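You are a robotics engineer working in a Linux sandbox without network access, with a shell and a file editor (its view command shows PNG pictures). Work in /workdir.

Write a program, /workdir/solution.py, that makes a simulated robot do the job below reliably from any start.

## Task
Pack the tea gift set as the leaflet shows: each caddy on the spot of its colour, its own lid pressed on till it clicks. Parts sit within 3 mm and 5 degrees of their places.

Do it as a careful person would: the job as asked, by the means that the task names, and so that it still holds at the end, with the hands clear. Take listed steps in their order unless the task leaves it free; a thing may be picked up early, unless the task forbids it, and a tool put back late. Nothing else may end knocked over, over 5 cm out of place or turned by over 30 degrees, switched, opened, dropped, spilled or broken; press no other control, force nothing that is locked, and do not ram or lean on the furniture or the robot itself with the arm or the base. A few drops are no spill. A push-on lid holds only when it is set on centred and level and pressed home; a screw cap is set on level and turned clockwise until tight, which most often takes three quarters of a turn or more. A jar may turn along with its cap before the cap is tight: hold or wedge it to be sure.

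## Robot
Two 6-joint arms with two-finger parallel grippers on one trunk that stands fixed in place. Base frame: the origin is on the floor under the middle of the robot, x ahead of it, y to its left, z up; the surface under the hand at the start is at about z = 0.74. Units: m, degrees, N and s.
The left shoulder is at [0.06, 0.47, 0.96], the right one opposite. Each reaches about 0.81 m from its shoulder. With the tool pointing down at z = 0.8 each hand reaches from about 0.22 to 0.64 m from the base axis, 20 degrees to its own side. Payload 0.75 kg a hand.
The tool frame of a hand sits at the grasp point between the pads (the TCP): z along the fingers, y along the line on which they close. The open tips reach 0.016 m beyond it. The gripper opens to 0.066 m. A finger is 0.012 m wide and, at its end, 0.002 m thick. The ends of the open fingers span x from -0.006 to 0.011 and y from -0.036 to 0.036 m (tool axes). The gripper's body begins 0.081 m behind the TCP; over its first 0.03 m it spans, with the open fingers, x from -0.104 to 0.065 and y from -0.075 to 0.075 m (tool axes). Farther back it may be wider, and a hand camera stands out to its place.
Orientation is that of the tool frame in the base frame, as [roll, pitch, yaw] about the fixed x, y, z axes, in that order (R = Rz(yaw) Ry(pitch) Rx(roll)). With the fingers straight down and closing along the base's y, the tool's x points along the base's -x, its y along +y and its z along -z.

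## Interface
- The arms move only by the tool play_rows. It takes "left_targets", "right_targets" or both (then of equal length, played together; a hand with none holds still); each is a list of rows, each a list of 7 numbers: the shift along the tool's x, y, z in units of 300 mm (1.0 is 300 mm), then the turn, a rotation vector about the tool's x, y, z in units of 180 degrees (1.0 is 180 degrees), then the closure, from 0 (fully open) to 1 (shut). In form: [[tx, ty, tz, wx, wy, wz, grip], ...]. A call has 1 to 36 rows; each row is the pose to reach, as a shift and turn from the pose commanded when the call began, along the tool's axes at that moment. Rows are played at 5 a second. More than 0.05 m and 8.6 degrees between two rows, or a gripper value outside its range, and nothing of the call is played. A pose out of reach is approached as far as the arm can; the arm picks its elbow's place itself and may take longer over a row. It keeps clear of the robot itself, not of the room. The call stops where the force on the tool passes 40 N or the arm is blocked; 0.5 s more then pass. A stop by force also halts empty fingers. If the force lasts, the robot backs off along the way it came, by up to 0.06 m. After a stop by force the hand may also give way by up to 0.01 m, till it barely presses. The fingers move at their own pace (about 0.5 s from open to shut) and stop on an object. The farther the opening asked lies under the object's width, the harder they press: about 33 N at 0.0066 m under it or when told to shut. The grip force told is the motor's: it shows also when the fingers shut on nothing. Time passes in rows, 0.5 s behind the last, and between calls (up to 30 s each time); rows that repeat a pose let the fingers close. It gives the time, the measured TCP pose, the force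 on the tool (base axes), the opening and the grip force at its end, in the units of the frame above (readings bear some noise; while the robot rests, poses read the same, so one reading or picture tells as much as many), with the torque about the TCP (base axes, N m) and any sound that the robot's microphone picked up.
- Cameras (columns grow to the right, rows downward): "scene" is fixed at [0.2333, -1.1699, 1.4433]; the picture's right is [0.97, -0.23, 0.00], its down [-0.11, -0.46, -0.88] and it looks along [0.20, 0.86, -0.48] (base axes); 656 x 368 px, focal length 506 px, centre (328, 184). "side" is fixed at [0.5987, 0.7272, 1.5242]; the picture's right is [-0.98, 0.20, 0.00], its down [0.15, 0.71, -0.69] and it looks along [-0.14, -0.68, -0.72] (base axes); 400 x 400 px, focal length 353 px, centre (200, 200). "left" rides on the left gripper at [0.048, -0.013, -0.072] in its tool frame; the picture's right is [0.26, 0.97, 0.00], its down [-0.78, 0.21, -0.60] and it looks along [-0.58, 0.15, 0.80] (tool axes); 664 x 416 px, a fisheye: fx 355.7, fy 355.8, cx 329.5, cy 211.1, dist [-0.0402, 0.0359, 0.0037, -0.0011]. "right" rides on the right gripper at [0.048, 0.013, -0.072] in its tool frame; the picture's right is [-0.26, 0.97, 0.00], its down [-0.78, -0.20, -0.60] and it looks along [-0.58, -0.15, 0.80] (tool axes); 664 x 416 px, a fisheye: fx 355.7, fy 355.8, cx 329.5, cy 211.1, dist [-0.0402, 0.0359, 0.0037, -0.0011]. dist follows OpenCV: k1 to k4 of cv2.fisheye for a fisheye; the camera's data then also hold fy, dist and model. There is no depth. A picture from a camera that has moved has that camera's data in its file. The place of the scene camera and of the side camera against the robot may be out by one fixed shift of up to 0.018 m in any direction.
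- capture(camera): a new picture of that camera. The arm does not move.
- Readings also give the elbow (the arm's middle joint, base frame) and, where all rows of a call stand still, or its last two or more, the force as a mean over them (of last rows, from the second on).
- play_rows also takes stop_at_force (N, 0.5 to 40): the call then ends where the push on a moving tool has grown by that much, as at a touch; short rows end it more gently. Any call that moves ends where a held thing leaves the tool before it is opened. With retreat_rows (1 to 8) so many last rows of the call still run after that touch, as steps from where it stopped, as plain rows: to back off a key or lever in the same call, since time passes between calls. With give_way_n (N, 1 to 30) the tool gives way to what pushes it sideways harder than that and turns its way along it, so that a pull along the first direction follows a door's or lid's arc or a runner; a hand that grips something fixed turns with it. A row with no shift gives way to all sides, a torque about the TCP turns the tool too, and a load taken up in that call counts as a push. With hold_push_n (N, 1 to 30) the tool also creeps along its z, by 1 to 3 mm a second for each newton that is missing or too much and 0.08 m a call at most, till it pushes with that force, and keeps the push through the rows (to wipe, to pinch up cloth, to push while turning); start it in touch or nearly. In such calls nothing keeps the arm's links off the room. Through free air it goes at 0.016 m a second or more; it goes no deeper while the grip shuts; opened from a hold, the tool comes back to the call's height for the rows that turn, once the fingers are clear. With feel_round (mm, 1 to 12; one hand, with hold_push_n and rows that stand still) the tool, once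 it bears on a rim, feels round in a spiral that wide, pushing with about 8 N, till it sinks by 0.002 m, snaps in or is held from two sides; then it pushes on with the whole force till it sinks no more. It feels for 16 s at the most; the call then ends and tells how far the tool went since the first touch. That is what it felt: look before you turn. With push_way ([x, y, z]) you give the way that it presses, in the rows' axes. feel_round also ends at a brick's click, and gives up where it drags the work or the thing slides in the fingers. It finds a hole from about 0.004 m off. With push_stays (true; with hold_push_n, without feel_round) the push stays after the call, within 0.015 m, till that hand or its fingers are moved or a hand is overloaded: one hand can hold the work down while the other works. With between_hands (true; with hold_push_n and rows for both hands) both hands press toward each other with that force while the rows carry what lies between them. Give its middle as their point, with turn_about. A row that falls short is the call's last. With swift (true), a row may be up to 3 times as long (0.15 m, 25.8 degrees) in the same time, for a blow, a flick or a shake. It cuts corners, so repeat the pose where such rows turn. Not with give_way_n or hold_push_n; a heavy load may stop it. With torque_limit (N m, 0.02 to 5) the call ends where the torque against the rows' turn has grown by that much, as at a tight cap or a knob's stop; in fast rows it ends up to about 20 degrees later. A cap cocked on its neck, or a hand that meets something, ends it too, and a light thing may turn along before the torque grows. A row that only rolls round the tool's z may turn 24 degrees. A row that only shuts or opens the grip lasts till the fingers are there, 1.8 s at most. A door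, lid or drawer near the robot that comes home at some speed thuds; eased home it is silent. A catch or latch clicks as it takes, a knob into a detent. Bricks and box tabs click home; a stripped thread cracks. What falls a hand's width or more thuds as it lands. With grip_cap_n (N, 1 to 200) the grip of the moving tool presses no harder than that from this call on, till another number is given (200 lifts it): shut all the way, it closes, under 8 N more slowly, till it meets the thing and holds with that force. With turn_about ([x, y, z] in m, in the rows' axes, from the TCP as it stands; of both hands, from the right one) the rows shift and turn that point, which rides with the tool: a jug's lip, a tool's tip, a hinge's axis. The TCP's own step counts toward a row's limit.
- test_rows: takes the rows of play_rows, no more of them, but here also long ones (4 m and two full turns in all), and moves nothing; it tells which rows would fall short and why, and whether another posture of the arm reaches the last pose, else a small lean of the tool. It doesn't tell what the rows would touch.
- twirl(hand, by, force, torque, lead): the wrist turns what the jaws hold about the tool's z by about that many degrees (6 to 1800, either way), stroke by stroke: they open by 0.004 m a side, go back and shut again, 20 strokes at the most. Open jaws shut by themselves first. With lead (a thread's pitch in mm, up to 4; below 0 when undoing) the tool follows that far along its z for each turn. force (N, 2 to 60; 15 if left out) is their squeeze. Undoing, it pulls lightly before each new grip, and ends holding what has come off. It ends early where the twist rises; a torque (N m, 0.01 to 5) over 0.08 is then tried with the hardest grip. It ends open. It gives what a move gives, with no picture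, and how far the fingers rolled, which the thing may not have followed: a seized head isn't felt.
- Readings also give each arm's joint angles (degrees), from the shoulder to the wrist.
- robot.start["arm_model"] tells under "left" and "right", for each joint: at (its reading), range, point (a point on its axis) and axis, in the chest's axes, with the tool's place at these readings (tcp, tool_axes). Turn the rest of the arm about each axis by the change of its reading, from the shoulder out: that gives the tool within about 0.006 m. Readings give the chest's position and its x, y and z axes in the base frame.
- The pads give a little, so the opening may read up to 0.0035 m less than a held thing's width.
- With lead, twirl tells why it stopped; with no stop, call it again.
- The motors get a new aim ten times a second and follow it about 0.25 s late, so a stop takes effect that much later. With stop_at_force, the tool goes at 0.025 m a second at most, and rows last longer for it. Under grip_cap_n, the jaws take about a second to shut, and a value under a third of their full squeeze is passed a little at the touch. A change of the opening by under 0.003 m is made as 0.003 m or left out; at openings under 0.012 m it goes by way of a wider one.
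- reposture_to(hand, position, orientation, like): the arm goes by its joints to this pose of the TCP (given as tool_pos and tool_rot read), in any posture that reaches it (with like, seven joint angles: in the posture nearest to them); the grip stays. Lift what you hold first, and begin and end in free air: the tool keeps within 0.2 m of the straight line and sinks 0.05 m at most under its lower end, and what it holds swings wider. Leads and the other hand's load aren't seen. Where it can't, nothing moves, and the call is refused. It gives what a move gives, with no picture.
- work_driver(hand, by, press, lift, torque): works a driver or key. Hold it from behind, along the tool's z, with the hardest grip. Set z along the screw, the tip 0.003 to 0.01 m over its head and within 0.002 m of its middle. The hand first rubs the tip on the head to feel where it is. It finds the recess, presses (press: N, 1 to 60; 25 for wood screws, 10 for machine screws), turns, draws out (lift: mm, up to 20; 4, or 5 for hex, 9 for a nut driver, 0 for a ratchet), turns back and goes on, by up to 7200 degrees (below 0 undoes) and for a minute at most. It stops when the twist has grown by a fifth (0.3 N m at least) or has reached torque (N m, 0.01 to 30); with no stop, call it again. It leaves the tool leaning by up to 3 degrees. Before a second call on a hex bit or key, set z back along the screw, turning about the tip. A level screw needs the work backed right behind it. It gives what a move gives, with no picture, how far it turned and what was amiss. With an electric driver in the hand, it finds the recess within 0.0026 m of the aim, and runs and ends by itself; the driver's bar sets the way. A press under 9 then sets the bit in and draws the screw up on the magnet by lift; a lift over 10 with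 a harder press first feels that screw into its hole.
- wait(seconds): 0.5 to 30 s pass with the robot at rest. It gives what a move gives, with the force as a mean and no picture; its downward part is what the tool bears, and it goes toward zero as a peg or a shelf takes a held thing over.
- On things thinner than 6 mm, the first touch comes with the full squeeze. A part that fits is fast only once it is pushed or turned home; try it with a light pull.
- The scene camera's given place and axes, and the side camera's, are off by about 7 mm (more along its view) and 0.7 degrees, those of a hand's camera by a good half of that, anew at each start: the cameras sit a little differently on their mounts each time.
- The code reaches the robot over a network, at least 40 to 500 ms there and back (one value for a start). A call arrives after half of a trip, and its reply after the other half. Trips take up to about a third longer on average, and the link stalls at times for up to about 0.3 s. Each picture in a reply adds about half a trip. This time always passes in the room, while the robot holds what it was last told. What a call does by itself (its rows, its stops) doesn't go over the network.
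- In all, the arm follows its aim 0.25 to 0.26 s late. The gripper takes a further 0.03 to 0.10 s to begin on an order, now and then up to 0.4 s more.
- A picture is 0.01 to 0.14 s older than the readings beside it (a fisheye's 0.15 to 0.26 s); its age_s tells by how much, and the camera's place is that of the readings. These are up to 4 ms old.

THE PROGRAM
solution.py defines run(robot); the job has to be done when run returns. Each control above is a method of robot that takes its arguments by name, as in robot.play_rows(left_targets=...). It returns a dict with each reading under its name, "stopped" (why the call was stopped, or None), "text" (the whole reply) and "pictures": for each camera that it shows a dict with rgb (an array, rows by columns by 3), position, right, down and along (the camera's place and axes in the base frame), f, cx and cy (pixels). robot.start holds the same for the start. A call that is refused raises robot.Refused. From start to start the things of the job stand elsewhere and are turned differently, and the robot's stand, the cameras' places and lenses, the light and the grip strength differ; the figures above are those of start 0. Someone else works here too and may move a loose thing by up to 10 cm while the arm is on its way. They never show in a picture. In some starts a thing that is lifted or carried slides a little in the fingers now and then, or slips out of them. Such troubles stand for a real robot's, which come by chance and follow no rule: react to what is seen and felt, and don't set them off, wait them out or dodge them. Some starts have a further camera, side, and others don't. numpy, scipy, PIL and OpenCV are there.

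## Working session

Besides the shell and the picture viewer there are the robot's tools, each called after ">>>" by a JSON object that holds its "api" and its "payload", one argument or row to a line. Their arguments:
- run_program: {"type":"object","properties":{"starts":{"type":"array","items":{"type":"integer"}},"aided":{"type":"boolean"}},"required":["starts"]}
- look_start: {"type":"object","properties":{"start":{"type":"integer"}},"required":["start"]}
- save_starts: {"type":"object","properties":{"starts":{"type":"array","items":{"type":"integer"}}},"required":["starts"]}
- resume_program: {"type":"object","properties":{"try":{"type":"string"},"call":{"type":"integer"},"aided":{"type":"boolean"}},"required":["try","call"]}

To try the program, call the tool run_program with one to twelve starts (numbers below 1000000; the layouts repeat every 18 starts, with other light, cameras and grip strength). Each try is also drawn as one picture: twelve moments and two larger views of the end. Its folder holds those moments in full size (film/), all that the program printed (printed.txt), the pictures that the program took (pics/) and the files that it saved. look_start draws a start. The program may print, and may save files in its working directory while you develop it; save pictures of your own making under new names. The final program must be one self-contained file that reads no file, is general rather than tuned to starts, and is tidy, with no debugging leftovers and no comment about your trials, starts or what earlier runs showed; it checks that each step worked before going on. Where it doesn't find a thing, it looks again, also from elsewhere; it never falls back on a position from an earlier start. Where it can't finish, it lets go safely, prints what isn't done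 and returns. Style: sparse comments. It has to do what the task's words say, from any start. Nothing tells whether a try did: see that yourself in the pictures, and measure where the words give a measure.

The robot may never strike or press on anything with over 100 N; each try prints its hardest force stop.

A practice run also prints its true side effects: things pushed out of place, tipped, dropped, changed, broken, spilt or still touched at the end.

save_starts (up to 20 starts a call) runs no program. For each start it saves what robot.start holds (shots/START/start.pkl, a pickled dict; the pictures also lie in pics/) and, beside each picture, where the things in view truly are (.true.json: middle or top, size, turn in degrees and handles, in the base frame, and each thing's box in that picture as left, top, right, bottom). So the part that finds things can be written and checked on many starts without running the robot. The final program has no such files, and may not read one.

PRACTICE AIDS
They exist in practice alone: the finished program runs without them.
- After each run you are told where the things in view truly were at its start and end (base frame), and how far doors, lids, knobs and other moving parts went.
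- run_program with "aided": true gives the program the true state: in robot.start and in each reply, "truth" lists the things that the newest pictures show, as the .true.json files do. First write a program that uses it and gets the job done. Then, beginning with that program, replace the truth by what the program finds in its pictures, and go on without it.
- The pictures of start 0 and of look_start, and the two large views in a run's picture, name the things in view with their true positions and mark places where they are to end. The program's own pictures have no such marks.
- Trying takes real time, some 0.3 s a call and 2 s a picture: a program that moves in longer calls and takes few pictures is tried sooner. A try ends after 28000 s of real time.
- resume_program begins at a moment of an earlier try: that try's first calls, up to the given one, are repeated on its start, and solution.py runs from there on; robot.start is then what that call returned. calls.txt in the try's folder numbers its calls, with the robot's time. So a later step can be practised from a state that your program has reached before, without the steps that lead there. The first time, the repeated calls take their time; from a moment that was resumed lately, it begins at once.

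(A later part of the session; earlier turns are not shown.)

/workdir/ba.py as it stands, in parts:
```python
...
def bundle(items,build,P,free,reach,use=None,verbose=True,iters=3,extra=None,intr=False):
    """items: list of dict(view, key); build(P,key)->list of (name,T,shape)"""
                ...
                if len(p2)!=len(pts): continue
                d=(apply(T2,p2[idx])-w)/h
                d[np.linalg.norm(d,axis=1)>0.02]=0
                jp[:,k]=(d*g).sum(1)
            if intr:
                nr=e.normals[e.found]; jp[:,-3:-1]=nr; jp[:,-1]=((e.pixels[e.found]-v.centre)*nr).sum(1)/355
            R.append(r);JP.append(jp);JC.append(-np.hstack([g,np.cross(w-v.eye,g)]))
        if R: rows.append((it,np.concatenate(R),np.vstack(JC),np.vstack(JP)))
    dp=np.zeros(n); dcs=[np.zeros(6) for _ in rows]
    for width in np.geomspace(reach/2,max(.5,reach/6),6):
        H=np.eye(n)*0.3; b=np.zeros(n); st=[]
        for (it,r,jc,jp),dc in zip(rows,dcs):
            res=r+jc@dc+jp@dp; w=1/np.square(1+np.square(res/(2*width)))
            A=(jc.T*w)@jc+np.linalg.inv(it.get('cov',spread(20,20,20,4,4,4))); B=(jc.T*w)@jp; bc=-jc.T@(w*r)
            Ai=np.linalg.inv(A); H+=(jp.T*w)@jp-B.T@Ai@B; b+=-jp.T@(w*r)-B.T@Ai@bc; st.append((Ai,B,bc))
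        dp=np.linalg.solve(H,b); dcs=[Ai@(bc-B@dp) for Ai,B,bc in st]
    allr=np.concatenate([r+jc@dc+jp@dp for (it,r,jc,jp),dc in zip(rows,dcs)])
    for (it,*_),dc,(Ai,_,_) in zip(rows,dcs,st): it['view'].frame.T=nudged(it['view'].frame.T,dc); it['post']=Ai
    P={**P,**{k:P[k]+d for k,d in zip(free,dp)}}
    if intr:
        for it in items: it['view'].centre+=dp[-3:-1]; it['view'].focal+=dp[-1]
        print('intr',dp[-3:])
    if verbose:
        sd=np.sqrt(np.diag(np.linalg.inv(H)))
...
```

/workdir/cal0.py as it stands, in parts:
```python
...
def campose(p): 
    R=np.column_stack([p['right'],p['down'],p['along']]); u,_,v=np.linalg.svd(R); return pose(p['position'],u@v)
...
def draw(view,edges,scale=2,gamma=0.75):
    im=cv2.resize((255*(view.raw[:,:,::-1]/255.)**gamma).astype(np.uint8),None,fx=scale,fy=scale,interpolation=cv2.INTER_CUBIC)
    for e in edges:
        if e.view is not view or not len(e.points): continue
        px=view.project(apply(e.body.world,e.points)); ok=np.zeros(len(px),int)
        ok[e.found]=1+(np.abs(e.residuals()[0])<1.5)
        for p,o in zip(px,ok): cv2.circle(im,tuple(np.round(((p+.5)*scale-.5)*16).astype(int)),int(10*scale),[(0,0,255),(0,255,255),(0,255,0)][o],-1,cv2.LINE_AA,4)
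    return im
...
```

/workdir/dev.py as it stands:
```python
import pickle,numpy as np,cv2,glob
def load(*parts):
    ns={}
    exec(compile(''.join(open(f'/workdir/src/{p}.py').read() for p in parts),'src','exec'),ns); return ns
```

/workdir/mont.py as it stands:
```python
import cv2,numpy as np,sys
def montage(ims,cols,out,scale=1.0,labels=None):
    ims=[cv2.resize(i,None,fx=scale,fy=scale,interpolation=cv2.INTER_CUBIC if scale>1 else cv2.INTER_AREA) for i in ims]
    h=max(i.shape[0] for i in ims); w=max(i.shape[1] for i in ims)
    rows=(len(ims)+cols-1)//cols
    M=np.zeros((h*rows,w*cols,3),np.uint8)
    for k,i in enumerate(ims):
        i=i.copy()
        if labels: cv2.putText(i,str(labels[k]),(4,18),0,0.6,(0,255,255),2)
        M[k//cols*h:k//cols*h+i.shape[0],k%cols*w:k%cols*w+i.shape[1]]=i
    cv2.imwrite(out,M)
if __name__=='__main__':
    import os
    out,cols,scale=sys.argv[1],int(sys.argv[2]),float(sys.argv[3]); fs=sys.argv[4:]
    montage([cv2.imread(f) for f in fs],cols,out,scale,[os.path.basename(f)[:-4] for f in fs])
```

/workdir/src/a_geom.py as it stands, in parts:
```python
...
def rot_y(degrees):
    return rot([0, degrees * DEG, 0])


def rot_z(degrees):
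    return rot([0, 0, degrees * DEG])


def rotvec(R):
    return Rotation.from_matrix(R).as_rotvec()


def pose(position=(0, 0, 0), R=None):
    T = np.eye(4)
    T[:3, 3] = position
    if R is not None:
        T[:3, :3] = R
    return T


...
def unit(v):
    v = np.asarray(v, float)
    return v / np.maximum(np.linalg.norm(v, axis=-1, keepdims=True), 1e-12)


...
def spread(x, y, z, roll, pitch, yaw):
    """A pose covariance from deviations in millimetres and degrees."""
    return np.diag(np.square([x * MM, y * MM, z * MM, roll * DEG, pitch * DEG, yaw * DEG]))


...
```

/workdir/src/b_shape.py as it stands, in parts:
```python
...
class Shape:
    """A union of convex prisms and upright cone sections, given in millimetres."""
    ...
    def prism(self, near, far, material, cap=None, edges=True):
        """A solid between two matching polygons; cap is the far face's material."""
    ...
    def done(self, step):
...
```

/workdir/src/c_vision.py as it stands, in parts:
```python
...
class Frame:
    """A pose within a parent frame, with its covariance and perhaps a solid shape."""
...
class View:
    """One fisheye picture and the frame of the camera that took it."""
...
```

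View /workdir/v/a.png

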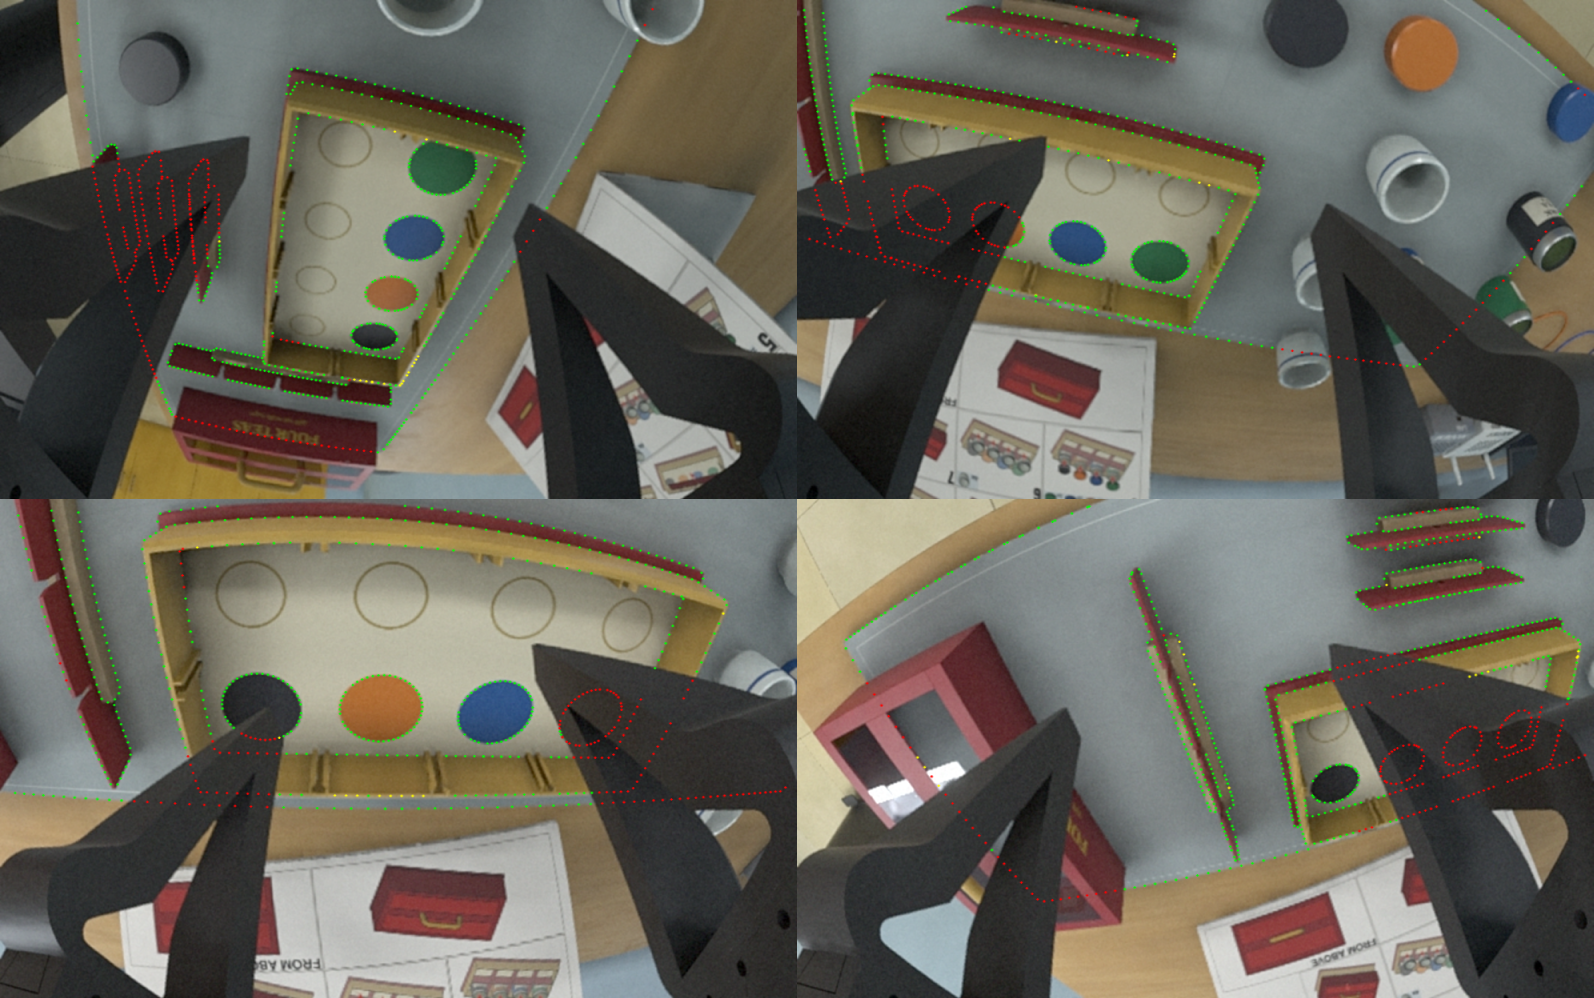

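```bash
cd /workdir
cat > t3.py <<'E'
from ba import *
P,items=pickle.load(open('cal2.pkl','rb'))
good=[it for it in items if it['frac']>0.45]
SH={'left':np.array([0.06,0.47,0.96]),'right':np.array([0.06,-0.47,0.96])}
def chain(side,q):
    """axes, points of 6 joints and tool pose"""
    q1,q2,_,q4,q5,q6,q7=q; sg=1 if side=='right' else -1
    R=rot_z(sg*q1); p=SH[side].copy(); ax=[sg*UP]; pt=[p]
    ax.append(R[:,1]); pt.append(p); R=R@rot_y(q2); p=p+R@[0.06,0,0.3]
    ax.append(R[:,1]); pt.append(p); R=R@rot_y(q4); p=p+R@[0,0,0.3]
    ax.append(sg*R[:,2]); pt.append(p); R=R@rot_z(sg*q5)
    ax.append(R[:,1]); pt.append(p); R=R@rot_y(q6)
    ax.append(sg*R[:,2]); pt.append(p); R=R@rot_z(sg*q7); p=p+R@[0,0,0.1997]
    return np.array(ax),np.array(pt),pose(p,R)
S=np.array([1e3]*3+[1/DEG]*3)
if __name__=='__main__':
  for side in('left','right'):
    D=[];M=[]
    for it in good:
        if it['side']!=side: continue
        d=it['d']; T=pose(d[side+'_tool_pos'],Rotation.from_euler('xyz',d[side+'_tool_rot'],degrees=True).as_matrix())
        ax,pt,F=chain(side,d[side+'_joint angles']); D.append(gap(T,F)*S); m=inv(T)@it['read']; M.append([*m[:3,3]*1e3,*rotvec(m[:3,:3])/DEG])
    print(side,'fk',np.mean(D,0),np.std(D,0)); print('mount',np.mean(M,0),np.std(M,0))
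  for key in(0,1,7,17):
    for side in('left','right'):
        I=[it for it in good if it['key']==key and it['side']==side]
        E=np.array([gap(it['T'],it['read'])*S for it in I])
        print(key,side,E.mean(0).round(2),E.std(0).round(2),'post',np.median([np.sqrt(np.diag(it['post']))*S*.3 for it in I],0).round(2))
E
python3 t3.py
```

```text
left fk [-0.142   0.1914  0.3329 -0.0393 -0.0212  0.0446] [0.3051 0.2578 0.347  0.0503 0.0528 0.0528]
mount [ 48.6361 -12.6949 -71.6065 -31.1763 -23.9939  72.4438] [0.2804 0.2283 0.2236 0.044  0.0478 0.0536]
right fk [-0.1447 -0.1981  0.2738  0.0385 -0.0244 -0.0375] [0.2576 0.2981 0.348  0.0481 0.054  0.0575]
mount [ 48.4436  12.8127 -71.6309 -25.6947 -33.3912 100.7833] [0.3692 0.4616 0.2232 0.0622 0.0455 0.0584]
0 left [ 3.1  -0.54 -2.83  1.52  0.16  1.54] [1.42 1.73 0.79 0.47 0.72 0.39] post [0.06 0.1  0.09 0.02 0.02 0.02]
0 right [-8.42  3.22  1.92  2.6  -0.91 -1.74] [2.55 2.72 0.6  0.95 0.67 0.98] post [0.06 0.11 0.07 0.02 0.02 0.02]
1 left [ -5.73 -11.69   0.36   1.33  -2.89  -1.11] [2.43 1.26 1.28 0.76 0.39 0.68] post [0.07 0.1  0.09 0.02 0.02 0.02]
1 right [-5.25 -2.02  0.63  2.16 -0.84 -0.69] [2.85 1.27 0.75 0.24 0.76 0.47] post [0.07 0.09 0.06 0.02 0.02 0.01]
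7 left [ 0.01 -5.21 -2.74 -0.95 -0.86  0.99] [0.28 0.84 0.91 0.42 0.17 0.42] post [0.07 0.08 0.09 0.02 0.02 0.02]
7 right [-8.09  3.7  -3.89 -0.02 -2.14  1.51] [1.57 2.87 0.62 0.63 0.25 0.59] post [0.06 0.1  0.07 0.02 0.02 0.02]
17 left [ 0.21  1.64 -0.34 -1.15  1.1   2.04] [0.41 0.53 0.41 0.14 0.18 0.14] post [0.06 0.12 0.08 0.02 0.02 0.02]
17 right [ 2.83 -1.49 -1.2   0.16  0.59  1.7 ] [0.77 1.   0.3  0.4  0.28 0.24] post [0.06 0.1  0.08 0.02 0.02 0.02]
```

```bash
cd /workdir; cat > t4.py <<'E'
from t3 import *
def jac(ax,pt,c): return np.vstack([np.cross(ax,c-pt).T,ax.T])
def torques(ax,pt,F):
    ms=[(0.8,(pt[1]+pt[2])/2,1),(0.6,(pt[2]+pt[3])/2,2),(0.4,pt[3]+0.05*F[:3,2],4),(0.6,pt[3]+0.1*F[:3,2]-0.01*F[:3,0],5)]
    t=np.zeros(6)
    for m,c,last in ms:
        for j in range(last+1): t[j]+=ax[j]@np.cross(c-pt[j],[0,0,-9.81*m])
    return t
def design(it,prev,kind):
    side=it['side']; q=np.array(it['d'][side+'_joint angles']); ax,pt,F=chain(side,q); c=it['read'][:3,3]
    J=jac(ax,pt,c); cols=[J*DEG]; R=F[:3,:3]
    Mt=np.kron(np.eye(2),R)@np.diag([MM]*3+[DEG]*3); cols.append(Mt)
    tau=torques(ax,pt,F)
    if 'g' in kind: cols.append((J*tau*DEG)[:,1:5])
    if 'b' in kind:
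        dq=np.delete(q-prev,2); cols.append(J*np.clip(dq/1.,-1,1)*DEG)
    if 's' in kind: cols.append((J*np.tanh(tau/0.05)*DEG)[:,3:5])
    if 'q' in kind: cols.append(J*(np.delete(q,2)-[45,40,50,0,70,45])/57.3*DEG)
    if 'B' in kind: cols.append(np.vstack([np.hstack([np.eye(3)*MM,np.cross(np.eye(3),c-pt[0]).T*DEG]),np.hstack([np.zeros((3,3)),np.eye(3)*DEG])]))
    return np.hstack(cols)
W=np.array([1/0.3e-3]*3+[1/(0.06*DEG)]*3)
if __name__=='__main__':
 for kind in('','g','b','gb','gs','gq','gB','gbsqB'):
  print('==',kind)
  for key in(0,1,7,17):
    for side in('left','right'):
        I=[it for it in items if it['key']==key and it['side']==side]
        A=[];y=[]
        for a,b in zip(I[:-1],I[1:]):
            if b['frac']<0.45: continue
            A.append(design(b,np.array(a['d'][side+'_joint angles']),kind)*W[:,None]); y.append(gap(b['T'],b['read'])*W)
        A=np.vstack(A); y=np.concatenate(y)
        x=np.linalg.solve(A.T@A+np.eye(A.shape[1])/9,A.T@y); r=((y-A@x).reshape(-1,6)/W*S)
        print(key,side[0],r.std(0).round(2),x.round(2) if kind in('','gb') else '')
E
python3 t4.py
```

```text
== 
0 l [0.47 0.37 0.47 0.05 0.06 0.08] [ 0.31  0.57 -0.7  -1.6   1.34  0.88 -2.81  1.93  2.36 -0.29  0.15 -1.49]
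0 r [0.95 1.47 1.11 0.11 0.11 0.08] [ 0.55 -1.17  1.44  0.24 -3.01 -0.51  5.44  2.06 -0.87  0.05  0.2   3.22]
1 l [0.31 0.43 0.37 0.08 0.05 0.05] [ 1.5  -0.03 -0.01 -3.51 -0.9   3.74 -2.62 -3.33  1.14 -0.25 -0.02  2.53]
1 r [1.15 1.21 1.17 0.1  0.06 0.06] [-0.09 -1.46  1.89  1.36 -2.57  1.89  5.33 -3.26  1.68  0.42 -0.15 -1.61]
7 l [0.21 0.39 0.46 0.03 0.04 0.04] [ 0.54 -0.38  0.46 -0.9  -1.25  0.67  0.03  0.51  5.19 -0.24 -0.11 -1.34]
7 r [0.92 1.16 0.88 0.09 0.09 0.09] [ 0.91 -0.81  1.13 -1.4  -2.22  1.5   7.33  0.43  2.91 -0.09  0.02 -1.59]
17 l [0.22 0.59 0.29 0.06 0.05 0.06] [-0.37 -0.14  0.07  1.1   0.16 -0.04  0.95  0.4   1.08  0.06  0.11 -1.53]
17 r [0.17 0.26 0.34 0.04 0.03 0.04] [-0.42 -0.17  0.04  1.04  0.47 -2.08 -1.27  0.75  3.36 -0.71 -0.12 -0.34]
== g
0 l [0.42 0.33 0.4  0.06 0.06 0.07] 
0 r [0.89 1.37 0.57 0.17 0.09 0.06] 
1 l [0.3  0.42 0.36 0.09 0.05 0.05] 
1 r [1.16 1.15 0.54 0.14 0.09 0.04] 
7 l [0.19 0.36 0.39 0.05 0.04 0.04] 
7 r [0.79 1.08 0.5  0.11 0.11 0.05] 
17 l [0.22 0.58 0.22 0.07 0.05 0.06] 
17 r [0.17 0.26 0.28 0.05 0.03 0.04] 
== b
0 l [0.46 0.36 0.44 0.05 0.06 0.08] 
0 r [0.85 1.34 0.96 0.13 0.09 0.1 ] 
1 l [0.3  0.44 0.36 0.08 0.05 0.05] 
1 r [1.09 1.14 1.   0.1  0.08 0.05] 
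7 l [0.18 0.4  0.37 0.04 0.04 0.04] 
7 r [0.77 1.07 0.78 0.11 0.1  0.08] 
17 l [0.2  0.55 0.28 0.06 0.05 0.06] 
17 r [0.17 0.25 0.31 0.04 0.03 0.04] 
== gb
0 l [0.43 0.33 0.4  0.05 0.05 0.07] [ 0.32  0.72  0.1  -1.61  1.37  0.74 -2.39  1.82  2.42 -0.29  0.25 -1.65 -0.01 -0.23 -0.41 -0.12 -0.    0.    0.   -0.   -0.01 -0.03]
0 r [0.87 1.29 0.6  0.15 0.08 0.08] [ 0.53 -1.9   1.13  0.2  -2.97 -0.79  4.86  2.77 -0.36  0.01  0.12  3.47  0.06  0.16  0.53 -0.35  0.04 -0.05 -0.13  0.02 -0.09  0.06]
1 l [0.3  0.43 0.34 0.08 0.05 0.05] [ 1.5   0.01 -0.54 -3.52 -0.91  3.68 -2.77 -3.39  1.2  -0.25 -0.05  2.47 -0.01  0.14  0.14  0.07  0.01  0.01  0.03  0.01  0.03 -0.  ]
1 r [1.1  1.08 0.57 0.12 0.1  0.05] [-0.1  -2.14  1.51  1.36 -2.61  1.23  4.95 -2.64  1.57  0.44 -0.15 -0.98  0.07  0.15  0.3  -0.35  0.02 -0.07 -0.17 -0.   -0.15  0.01]
7 l [0.17 0.37 0.35 0.05 0.04 0.04] [ 0.54 -0.41  0.04 -0.91 -1.13  0.71 -0.12  0.48  5.27 -0.24 -0.16 -1.29  0.    0.11  0.21 -0.29 -0.01  0.02  0.01 -0.01 -0.01 -0.01]
7 r [0.72 1.04 0.52 0.11 0.11 0.05] [ 0.92 -1.24 -0.24 -1.4  -2.27  1.35  6.7   0.57  3.04 -0.08 -0.12 -1.43  0.04  0.41  0.7   0.35  0.   -0.04 -0.07 -0.04 -0.    0.01]
17 l [0.21 0.55 0.22 0.07 0.05 0.06] [-0.38 -0.39  0.18  1.09  0.17 -0.03  1.06  0.41  1.1   0.06  0.11 -1.51  0.03 -0.03 -0.05  0.01 -0.01 -0.02 -0.03 -0.02 -0.01 -0.03]
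17 r [0.17 0.25 0.28 0.05 0.03 0.04] [-0.42  0.05 -0.2   1.04  0.46 -1.92 -1.41  0.63  3.13 -0.71 -0.16 -0.52 -0.02  0.06  0.15  0.02 -0.   -0.01  0.    0.01  0.01 -0.01]
== gs
0 l [0.42 0.32 0.4  0.06 0.06 0.07] 
0 r [0.9  1.38 0.57 0.16 0.08 0.06] 
1 l [0.32 0.43 0.36 0.08 0.05 0.05] 
1 r [1.16 1.16 0.56 0.13 0.08 0.04] 
7 l [0.19 0.36 0.39 0.05 0.04 0.04] 
7 r [0.79 1.08 0.5  0.11 0.11 0.05] 
17 l [0.22 0.57 0.22 0.07 0.05 0.06] 
17 r [0.17 0.26 0.28 0.05 0.03 0.04] 
== gq
0 l [0.29 0.25 0.31 0.04 0.06 0.06] 
0 r [0.63 1.17 0.42 0.12 0.1  0.11] 
1 l [0.28 0.47 0.27 0.07 0.06 0.04] 
1 r [0.8  0.8  0.6  0.09 0.1  0.09] 
7 l [0.2  0.37 0.37 0.04 0.04 0.03] 
7 r [0.48 0.77 0.58 0.11 0.1  0.08] 
17 l [0.24 0.53 0.22 0.06 0.05 0.05] 
17 r [0.18 0.23 0.29 0.04 0.03 0.04] 
== gB
0 l [0.18 0.3  0.25 0.05 0.04 0.06] 
0 r [0.2  0.28 0.23 0.04 0.04 0.05] 
1 l [0.2  0.24 0.31 0.04 0.04 0.04] 
1 r [0.21 0.25 0.22 0.04 0.03 0.04] 
7 l [0.14 0.21 0.16 0.03 0.03 0.04] 
7 r [0.14 0.24 0.19 0.05 0.04 0.04] 
17 l [0.23 0.44 0.21 0.05 0.05 0.06] 
17 r [0.15 0.19 0.21 0.02 0.04 0.03] 
== gbsqB
0 l [0.17 0.24 0.19 0.04 0.05 0.04] 
0 r [0.19 0.24 0.16 0.04 0.04 0.04] 
1 l [0.2  0.21 0.19 0.04 0.04 0.03] 
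1 r [0.18 0.24 0.2  0.04 0.03 0.03] 
7 l [0.14 0.19 0.13 0.03 0.03 0.03] 
7 r [0.14 0.24 0.19 0.05 0.04 0.04] 
17 l [0.23 0.36 0.16 0.05 0.04 0.05] 
17 r [0.15 0.17 0.19 0.02 0.03 0.03] 
```

```bash
cd /workdir; cat > t5.py <<'E'
from t4 import *
def design2(it,kind):
    A=design(it,None,'B')
    side=it['side']; q=np.array(it['d'][side+'_joint angles']); ax,pt,F=chain(side,q); c=it['read'][:3,3]
    J=jac(ax,pt,c); tau=torques(ax,pt,F)
    cols=[A[:,:12]]
    if 'T' in kind: cols.append(A[:,12:15]*3)
    if 'R' in kind: cols.append(A[:,15:18])
    if 'g' in kind: cols.append((J*tau*DEG)[:,1:5]*0.05)
    if 'L' in kind: cols.append(np.vstack([np.array([unit(pt[2]-pt[1]),unit(pt[3]-pt[2])]).T*MM,np.zeros((3,2))]))
    return np.hstack(cols)
for kind in('T','TR','Tg','TL','L'):
  print('==',kind)
  for key in(0,1,7,17):
    for side in('left','right'):
        I=[it for it in items if it['key']==key and it['side']==side and it['frac']>0.45]
        A=np.vstack([design2(b,kind)*W[:,None] for b in I]); y=np.concatenate([gap(b['T'],b['read'])*W for b in I])
        x=np.linalg.solve(A.T@A+np.eye(A.shape[1])/25,A.T@y); r=((y-A@x).reshape(-1,6)/W*S)
        print(key,side[0],r.std(0).round(2),x.round(2) if kind in('T','Tg') else x[12:].round(2))
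E
python3 t5.py
```

```text
== T
0 l [0.2  0.26 0.36 0.05 0.04 0.07] [ 0.33  0.17 -0.13 -1.61  1.22  2.35 -1.14  3.01  3.33 -0.29  0.09 -0.04  0.68 -0.54  0.25]
0 r [0.19 0.28 0.23 0.05 0.04 0.05] [-0.02 -0.04 -0.05  0.21 -2.82 -0.81  2.12  1.28 -2.2  -0.15  0.34  2.98 -3.28 -0.25  0.07]
1 l [0.2  0.23 0.36 0.04 0.04 0.04] [ 1.04  0.1  -0.2  -3.53 -0.85  3.8  -3.38 -1.79  0.23 -0.05  0.02  2.98 -1.61 -1.05 -0.29]
1 r [0.23 0.27 0.23 0.04 0.03 0.04] [-0.49 -0.12  0.22  1.35 -2.37 -2.31  2.18 -0.87 -0.47  0.34 -0.04  2.2  -2.81 -0.4   0.36]
7 l [0.2  0.27 0.41 0.03 0.03 0.03] [ 0.35 -0.08  0.06 -0.91 -1.21 -0.35 -1.2   0.25  5.13 -0.15 -0.05 -2.21 -1.05 -0.07  0.05]
7 r [0.16 0.26 0.25 0.05 0.05 0.04] [ 0.48  0.26 -0.36 -1.44 -1.93 -0.78  4.41  1.19  1.36 -0.21  0.15  0.3  -2.84  0.17 -0.06]
17 l [0.24 0.46 0.2  0.05 0.05 0.06] [-0.52  0.28 -0.36  1.09  0.16 -0.84  0.27  0.13  1.31  0.12  0.12 -2.19 -0.89  0.    0.52]
17 r [0.16 0.2  0.3  0.03 0.03 0.04] [-0.2  -0.43  0.28  1.05  0.49 -1.67 -0.75  0.99  3.37 -0.62 -0.12 -0.56  0.9  -0.35 -0.33]
== TR
0 l [0.17 0.3  0.26 0.05 0.05 0.06] [ 0.79 -0.33  0.27 -0.01 -0.2  -0.19]
0 r [0.2  0.28 0.22 0.05 0.04 0.05] [-3.31 -0.2   0.12 -0.05  0.11 -0.02]
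1 l [0.21 0.25 0.32 0.04 0.04 0.04] [-1.54 -0.97 -0.28  0.06 -0.06 -0.53]
1 r [0.21 0.26 0.22 0.04 0.03 0.04] [-2.77 -0.5   0.4   0.04 -0.16 -0.24]
7 l [0.14 0.21 0.19 0.03 0.03 0.04] [-1.24 -0.38 -0.07 -0.11  0.32 -0.15]
7 r [0.15 0.25 0.23 0.05 0.04 0.04] [-2.72  0.11  0.02 -0.31  0.32  0.25]
17 l [0.24 0.45 0.21 0.05 0.05 0.06] [-0.9  -0.    0.44 -0.11 -0.09  0.26]
17 r [0.15 0.18 0.21 0.02 0.04 0.03] [ 0.75 -0.26 -0.25  0.07  0.16 -0.11]
== Tg
0 l [0.2  0.26 0.36 0.05 0.04 0.06] [ 0.33  0.27 -0.04 -1.61  1.23  2.21 -1.18  2.89  3.21 -0.29  0.13 -0.19  0.64 -0.49  0.22 -0.14 -0.8  -2.26 -0.79]
0 r [0.19 0.28 0.24 0.04 0.04 0.05] [-0.02 -0.08 -0.02  0.2  -2.79 -0.57  2.18  1.11 -2.24 -0.16  0.34  2.75 -3.26 -0.25  0.03  0.04 -0.07  0.32 -3.58]
1 l [0.2  0.23 0.35 0.04 0.04 0.04] [ 1.04  0.06 -0.36 -3.53 -0.84  3.81 -3.36 -1.77  0.08 -0.06  0.04  3.   -1.61 -1.07 -0.41  0.02  0.83 -1.37 -0.68]
1 r [0.21 0.26 0.22 0.04 0.03 0.03] [-0.47 -0.08  0.47  1.34 -2.35 -2.08  2.26 -1.02 -0.46  0.34 -0.02  1.99 -2.82 -0.49  0.37  0.   -1.68 -2.22 -1.31]
7 l [0.19 0.27 0.39 0.04 0.03 0.03] [ 0.36 -0.47  0.29 -0.91 -1.16 -0.24 -1.12  0.28  5.02 -0.15 -0.05 -2.09 -0.93 -0.14 -0.17  0.58 -0.63  0.48 -2.16]
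7 r [0.17 0.26 0.25 0.05 0.05 0.04] [ 0.47  0.42 -0.63 -1.44 -1.96 -0.94  4.34  1.3   1.6  -0.22  0.1   0.44 -2.85  0.2   0.16 -0.3   1.67  4.19  0.14]
17 l [0.24 0.45 0.21 0.05 0.05 0.06] [-0.52  0.37 -0.18  1.1   0.18 -0.8   0.25  0.14  1.17  0.12  0.16 -2.15 -0.96  0.08  0.47 -0.1  -1.43 -2.94 -0.52]
17 r [0.16 0.19 0.29 0.03 0.03 0.04] [-0.2  -0.34  0.06  1.05  0.5  -1.69 -0.8   1.    3.31 -0.62 -0.12 -0.54  0.89 -0.34 -0.31 -0.2   1.18  0.31 -1.66]
== TL
0 l [0.21 0.26 0.35 0.05 0.04 0.06] [ 0.47 -0.35  0.48 -0.07  0.65]
0 r [0.19 0.25 0.25 0.04 0.04 0.05] [-3.6  -0.54  0.38  0.15  0.84]
1 l [0.19 0.22 0.35 0.04 0.04 0.04] [-1.97 -0.61 -0.23  0.73  0.76]
1 r [0.22 0.26 0.23 0.04 0.03 0.04] [-2.94 -0.51  0.55 -0.03  0.43]
7 l [0.19 0.25 0.38 0.03 0.03 0.03] [-1.1   0.1  -0.43  1.39 -0.54]
7 r [0.17 0.26 0.25 0.05 0.05 0.04] [-2.99  0.08  0.04  0.11  0.34]
17 l [0.23 0.42 0.21 0.05 0.05 0.06] [-1.45  0.51  0.49  1.3   0.96]
17 r [0.16 0.18 0.3  0.03 0.03 0.04] [ 0.64 -0.61 -0.11  0.15  0.65]
== L
0 l [0.23 0.28 0.36 0.05 0.05 0.07] [1.09 1.26]
0 r [0.52 0.86 0.32 0.1  0.08 0.07] [-2.25 -3.56]
1 l [0.35 0.36 0.38 0.08 0.05 0.04] [-0.51 -0.14]
1 r [0.48 0.68 0.32 0.1  0.05 0.04] [-2.74 -3.65]
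7 l [0.24 0.33 0.38 0.03 0.03 0.04] [ 0.21 -1.36]
7 r [0.44 0.64 0.39 0.08 0.08 0.06] [-2.71 -3.07]
17 l [0.21 0.53 0.2  0.06 0.05 0.06] [ 0.04 -1.1 ]
17 r [0.19 0.22 0.29 0.05 0.03 0.04] [-0.14  0.68]
```

```bash
cd /workdir
python3 - <<'E'
import pickle,numpy as np,cv2
from mont import montage
L=pickle.load(open('runs/003_start17/log.pkl','rb'))
ims=[list(d['pictures'].values())[0]['rgb'][:,:,::-1] for d in L if d['tag']=='finger']
ims=[(255*np.clip(i/160.,0,1)**0.6).astype(np.uint8) for i in ims]
montage([ims[k][70:,:] for k in (0,2)],1,'v/b.png',2.2)
E
```

```text
(no output)
```

View /workdir/v/b.png

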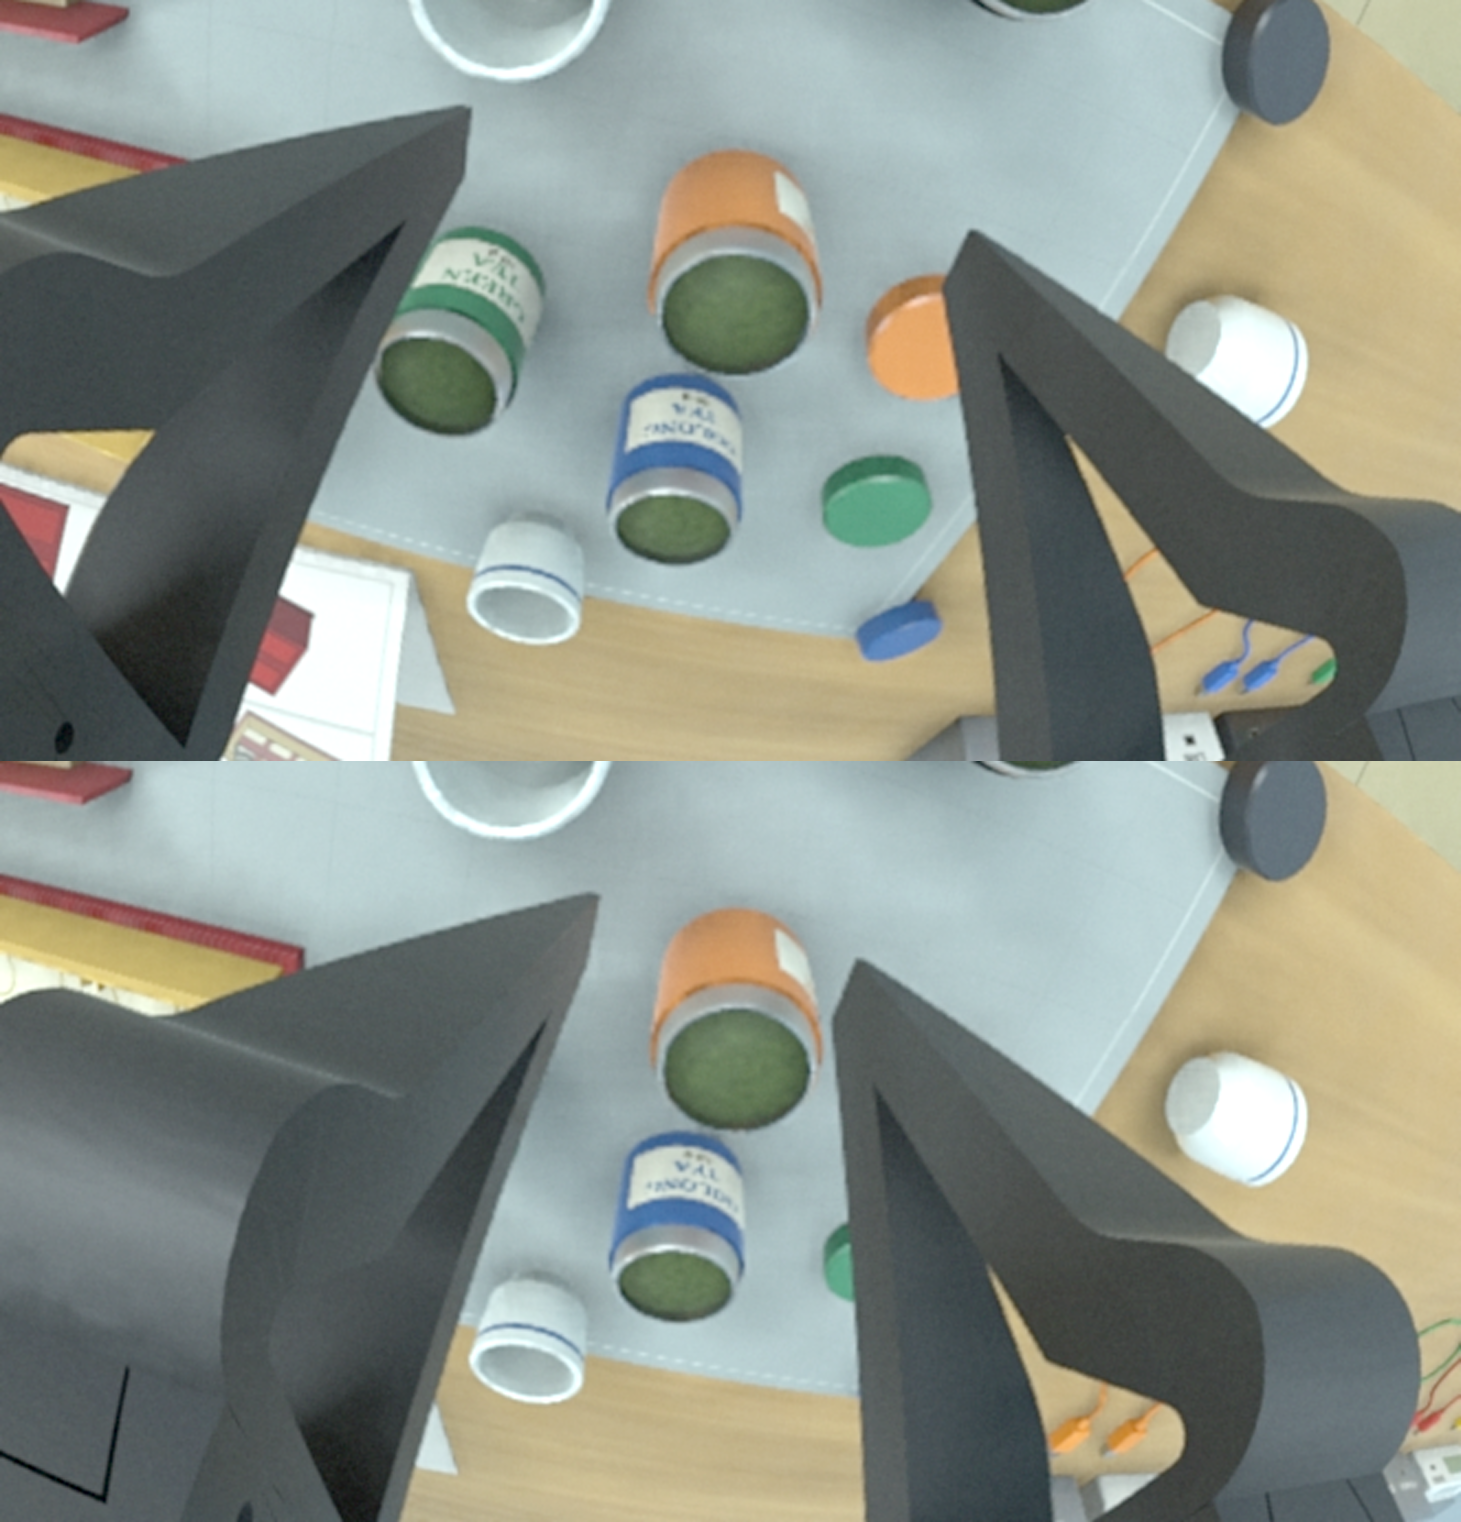

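```bash
cd /workdir; python3 - <<'E'
s=open('ba.py').read()
s=s.replace("    dp=np.zeros(n); dcs=","""    grp={}
    for row in rows: grp.setdefault(id(row[0]['view'].frame),[]).append(row)
    rows=[(g[0][0],np.concatenate([x[1] for x in g]),np.vstack([x[2] for x in g]),np.vstack([x[3] for x in g])) for g in grp.values()]
    dp=np.zeros(n); dcs=""")
s=s.replace("bc=-jc.T@(w*r)\n","bc=-jc.T@(w*r)\n            if 'mean' in it: bc=bc+np.linalg.inv(it['cov'])@gap(it['mean'],it['view'].frame.T)\n")
open('ba.py','w').write(s)
E
cat > t6.py <<'E'
from ba import *
def tp(d,side): return pose(d[side+'_tool_pos'],Rotation.from_euler('xyz',d[side+'_tool_rot'],degrees=True).as_matrix())
def finger(g,sg):
    s=Shape()
    a=[(g.xa,0,g.zt),(g.xb,0,g.zt),(g.xb,sg*g.t0,g.zt),(g.xa,sg*g.t0,g.zt)]
    b=[(g.xc,0,-25),(g.xd,0,-25),(g.xd,sg*g.t1,-25),(g.xc,sg*g.t1,-25)]
    s.prism(a,b,'finger')
    o=[(g.xc-1,-24),(g.xd+1,-24),(38,-36),(40,-50),(30,-75),(-24,-75)]
    s.prism([(x,-sg*1,z) for x,z in o],[(x,sg*22,z) for x,z in o],'hidden',edges=False)
    return s.done(2)
def hand(P,key):
    g=type('o',(),P)
    return [('f',pose((0,sg*(key/2+g.w*MM),0)),finger(g,sg)) for sg in(-1,1)]
MOUNT={}
items=[]
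import collections
M=collections.defaultdict(list)
for s in range(18):
    d=pickle.load(open(f'shots/{s}/start.pkl','rb'))
    for side in('left','right'): M[side].append(inv(tp(d,side))@campose(d['pictures'][side]))
for side in M:
    MOUNT[side]=pose(np.mean([m[:3,3] for m in M[side]],0),Rotation.from_matrix([m[:3,:3] for m in M[side]]).mean().as_matrix()); print(MOUNT[side])
for s in range(18):
    d=pickle.load(open(f'shots/{s}/start.pkl','rb'))
    for side in('left','right'):
        cam=Frame(MOUNT[side],cov=spread(3,3,3,.35,.35,.35))
        pics=[(d['pictures'][side],0.066)]
        if s in(0,1,7,17):
            pics+=[(x['pictures'][side],x['read'][side+'_width']) for x in pickle.load(open(f'runs/003_start{s}/log.pkl','rb')) if x['tag']=='finger' and side in x['pictures']]
        for p,w in pics: items.append(dict(view=View(p,cam),key=w,s=s,side=side,cov=cam.cov/9,mean=MOUNT[side]))
P=dict(xa=-4,xb=4,zt=16,t0=2,xc=-10,xd=23,t1=13,w=0)
if __name__=='__main__':
    for it in items:
        if it['key']==0.066:
            W=[Frame(T,shape=sh) for _,T,sh in hand(P,it['key'])]; c=it['view'].frame; c.T=MOUNT[it['side']]; fit([it['view']],W,W,[c],(40,20))
    for r in(20,12,8,5,4,3,3,3): P=bundle(items,hand,P,'xa xb t0 xc xd t1 w zt'.split(),r)
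    G=np.array([gap(it['view'].frame.T,it['mean'])*[1e3,1e3,1e3,57.3,57.3,57.3] for it in items if it['key']==0.066]); print(G.mean(0),G.std(0))
    for it in items:
        if it['key']==0.0: print(it['s'],it['side'],gap(it['view'].frame.T,it['mean'])*[1e3,1e3,1e3,57.3,57.3,57.3])
    ims=[draw(it['view'],it['edges'],1.5,0.6) for it in items if it['s']==17]
    montage([ims[k] for k in(0,3,6,11)],2,'v/a.png',0.8)
E
python3 t6.py
```

```text
[[ 0.2559 -0.7759 -0.5766  0.0482]
 [ 0.9667  0.2056  0.1524 -0.0128]
 [ 0.0003 -0.5964  0.8027 -0.0715]
 [ 0.      0.      0.      1.    ]]
[[-0.2561 -0.7758 -0.5766  0.0482]
 [ 0.9667 -0.2052 -0.1532  0.0128]
 [ 0.0005 -0.5966  0.8025 -0.0717]
 [ 0.      0.      0.      1.    ]]
n 4624 mad 0.9518347607505818 xa=-2.97(0.17) xb=7.43(0.17) t0=-2.98(0.25) xc=-10.43(0.18) xd=20.62(0.19) t1=0.07(0.59) w=1.20(0.03) zt=19.86(0.19)
n 5344 mad 0.522498226192692 xa=-0.78(0.18) xb=7.96(0.17) t0=-3.43(0.05) xc=-14.90(0.18) xd=21.54(0.17) t1=0.24(0.04) w=3.44(0.04) zt=16.45(0.19)
n 5361 mad 0.5885236835041348 xa=-1.22(0.17) xb=8.20(0.17) t0=-3.83(0.04) xc=-15.49(0.20) xd=21.82(0.17) t1=-0.13(0.04) w=3.95(0.04) zt=17.05(0.19)
n 5614 mad 0.46064134337426627 xa=-1.35(0.17) xb=7.87(0.17) t0=-4.72(0.05) xc=-15.22(0.20) xd=21.48(0.18) t1=-1.15(0.06) w=4.85(0.05) zt=17.18(0.19)
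n 5674 mad 0.3898315396563618 xa=-1.29(0.17) xb=7.68(0.17) t0=-5.42(0.06) xc=-15.71(0.19) xd=21.27(0.18) t1=-1.57(0.07) w=5.49(0.06) zt=17.02(0.19)
n 5660 mad 0.3577971319552645 xa=-1.25(0.17) xb=7.60(0.17) t0=-5.78(0.07) xc=-15.91(0.19) xd=21.11(0.18) t1=-1.80(0.07) w=5.80(0.07) zt=16.87(0.19)
n 5602 mad 0.3422755074323574 xa=-1.25(0.17) xb=7.49(0.17) t0=-6.18(0.07) xc=-15.96(0.19) xd=20.99(0.18) t1=-2.17(0.07) w=6.20(0.06) zt=16.84(0.18)
n 5642 mad 0.3408280160676938 xa=-1.24(0.17) xb=7.32(0.17) t0=-6.62(0.07) xc=-15.99(0.19) xd=20.91(0.18) t1=-2.59(0.07) w=6.64(0.07) zt=16.84(0.18)
[ 0.0594 -0.3741 -0.0054 -0.0217  0.0058  0.0199] [2.7115 1.7151 3.0753 0.0931 0.0811 0.099 ]
0 left [-0.8943  2.1141  2.9065 -0.1817  0.0786 -0.1206]
0 right [ 3.0656 -1.3802 -1.9217 -0.0547  0.1488  0.1589]
1 left [-3.6741 -4.845   0.4868  0.0311 -0.0908  0.0653]
1 right [ 2.5642 -3.0509 -0.974   0.2223  0.1571  0.1225]
7 left [-0.5034  2.0948  5.4595 -0.0909  0.0474 -0.0727]
7 right [ 4.5801  0.9444  1.3151 -0.103   0.2335  0.0336]
17 left [ 1.1806  1.148   1.0504  0.1079  0.0752 -0.21  ]
17 right [-0.9989  1.4382  3.1612 -0.3193 -0.0198  0.0914]
```

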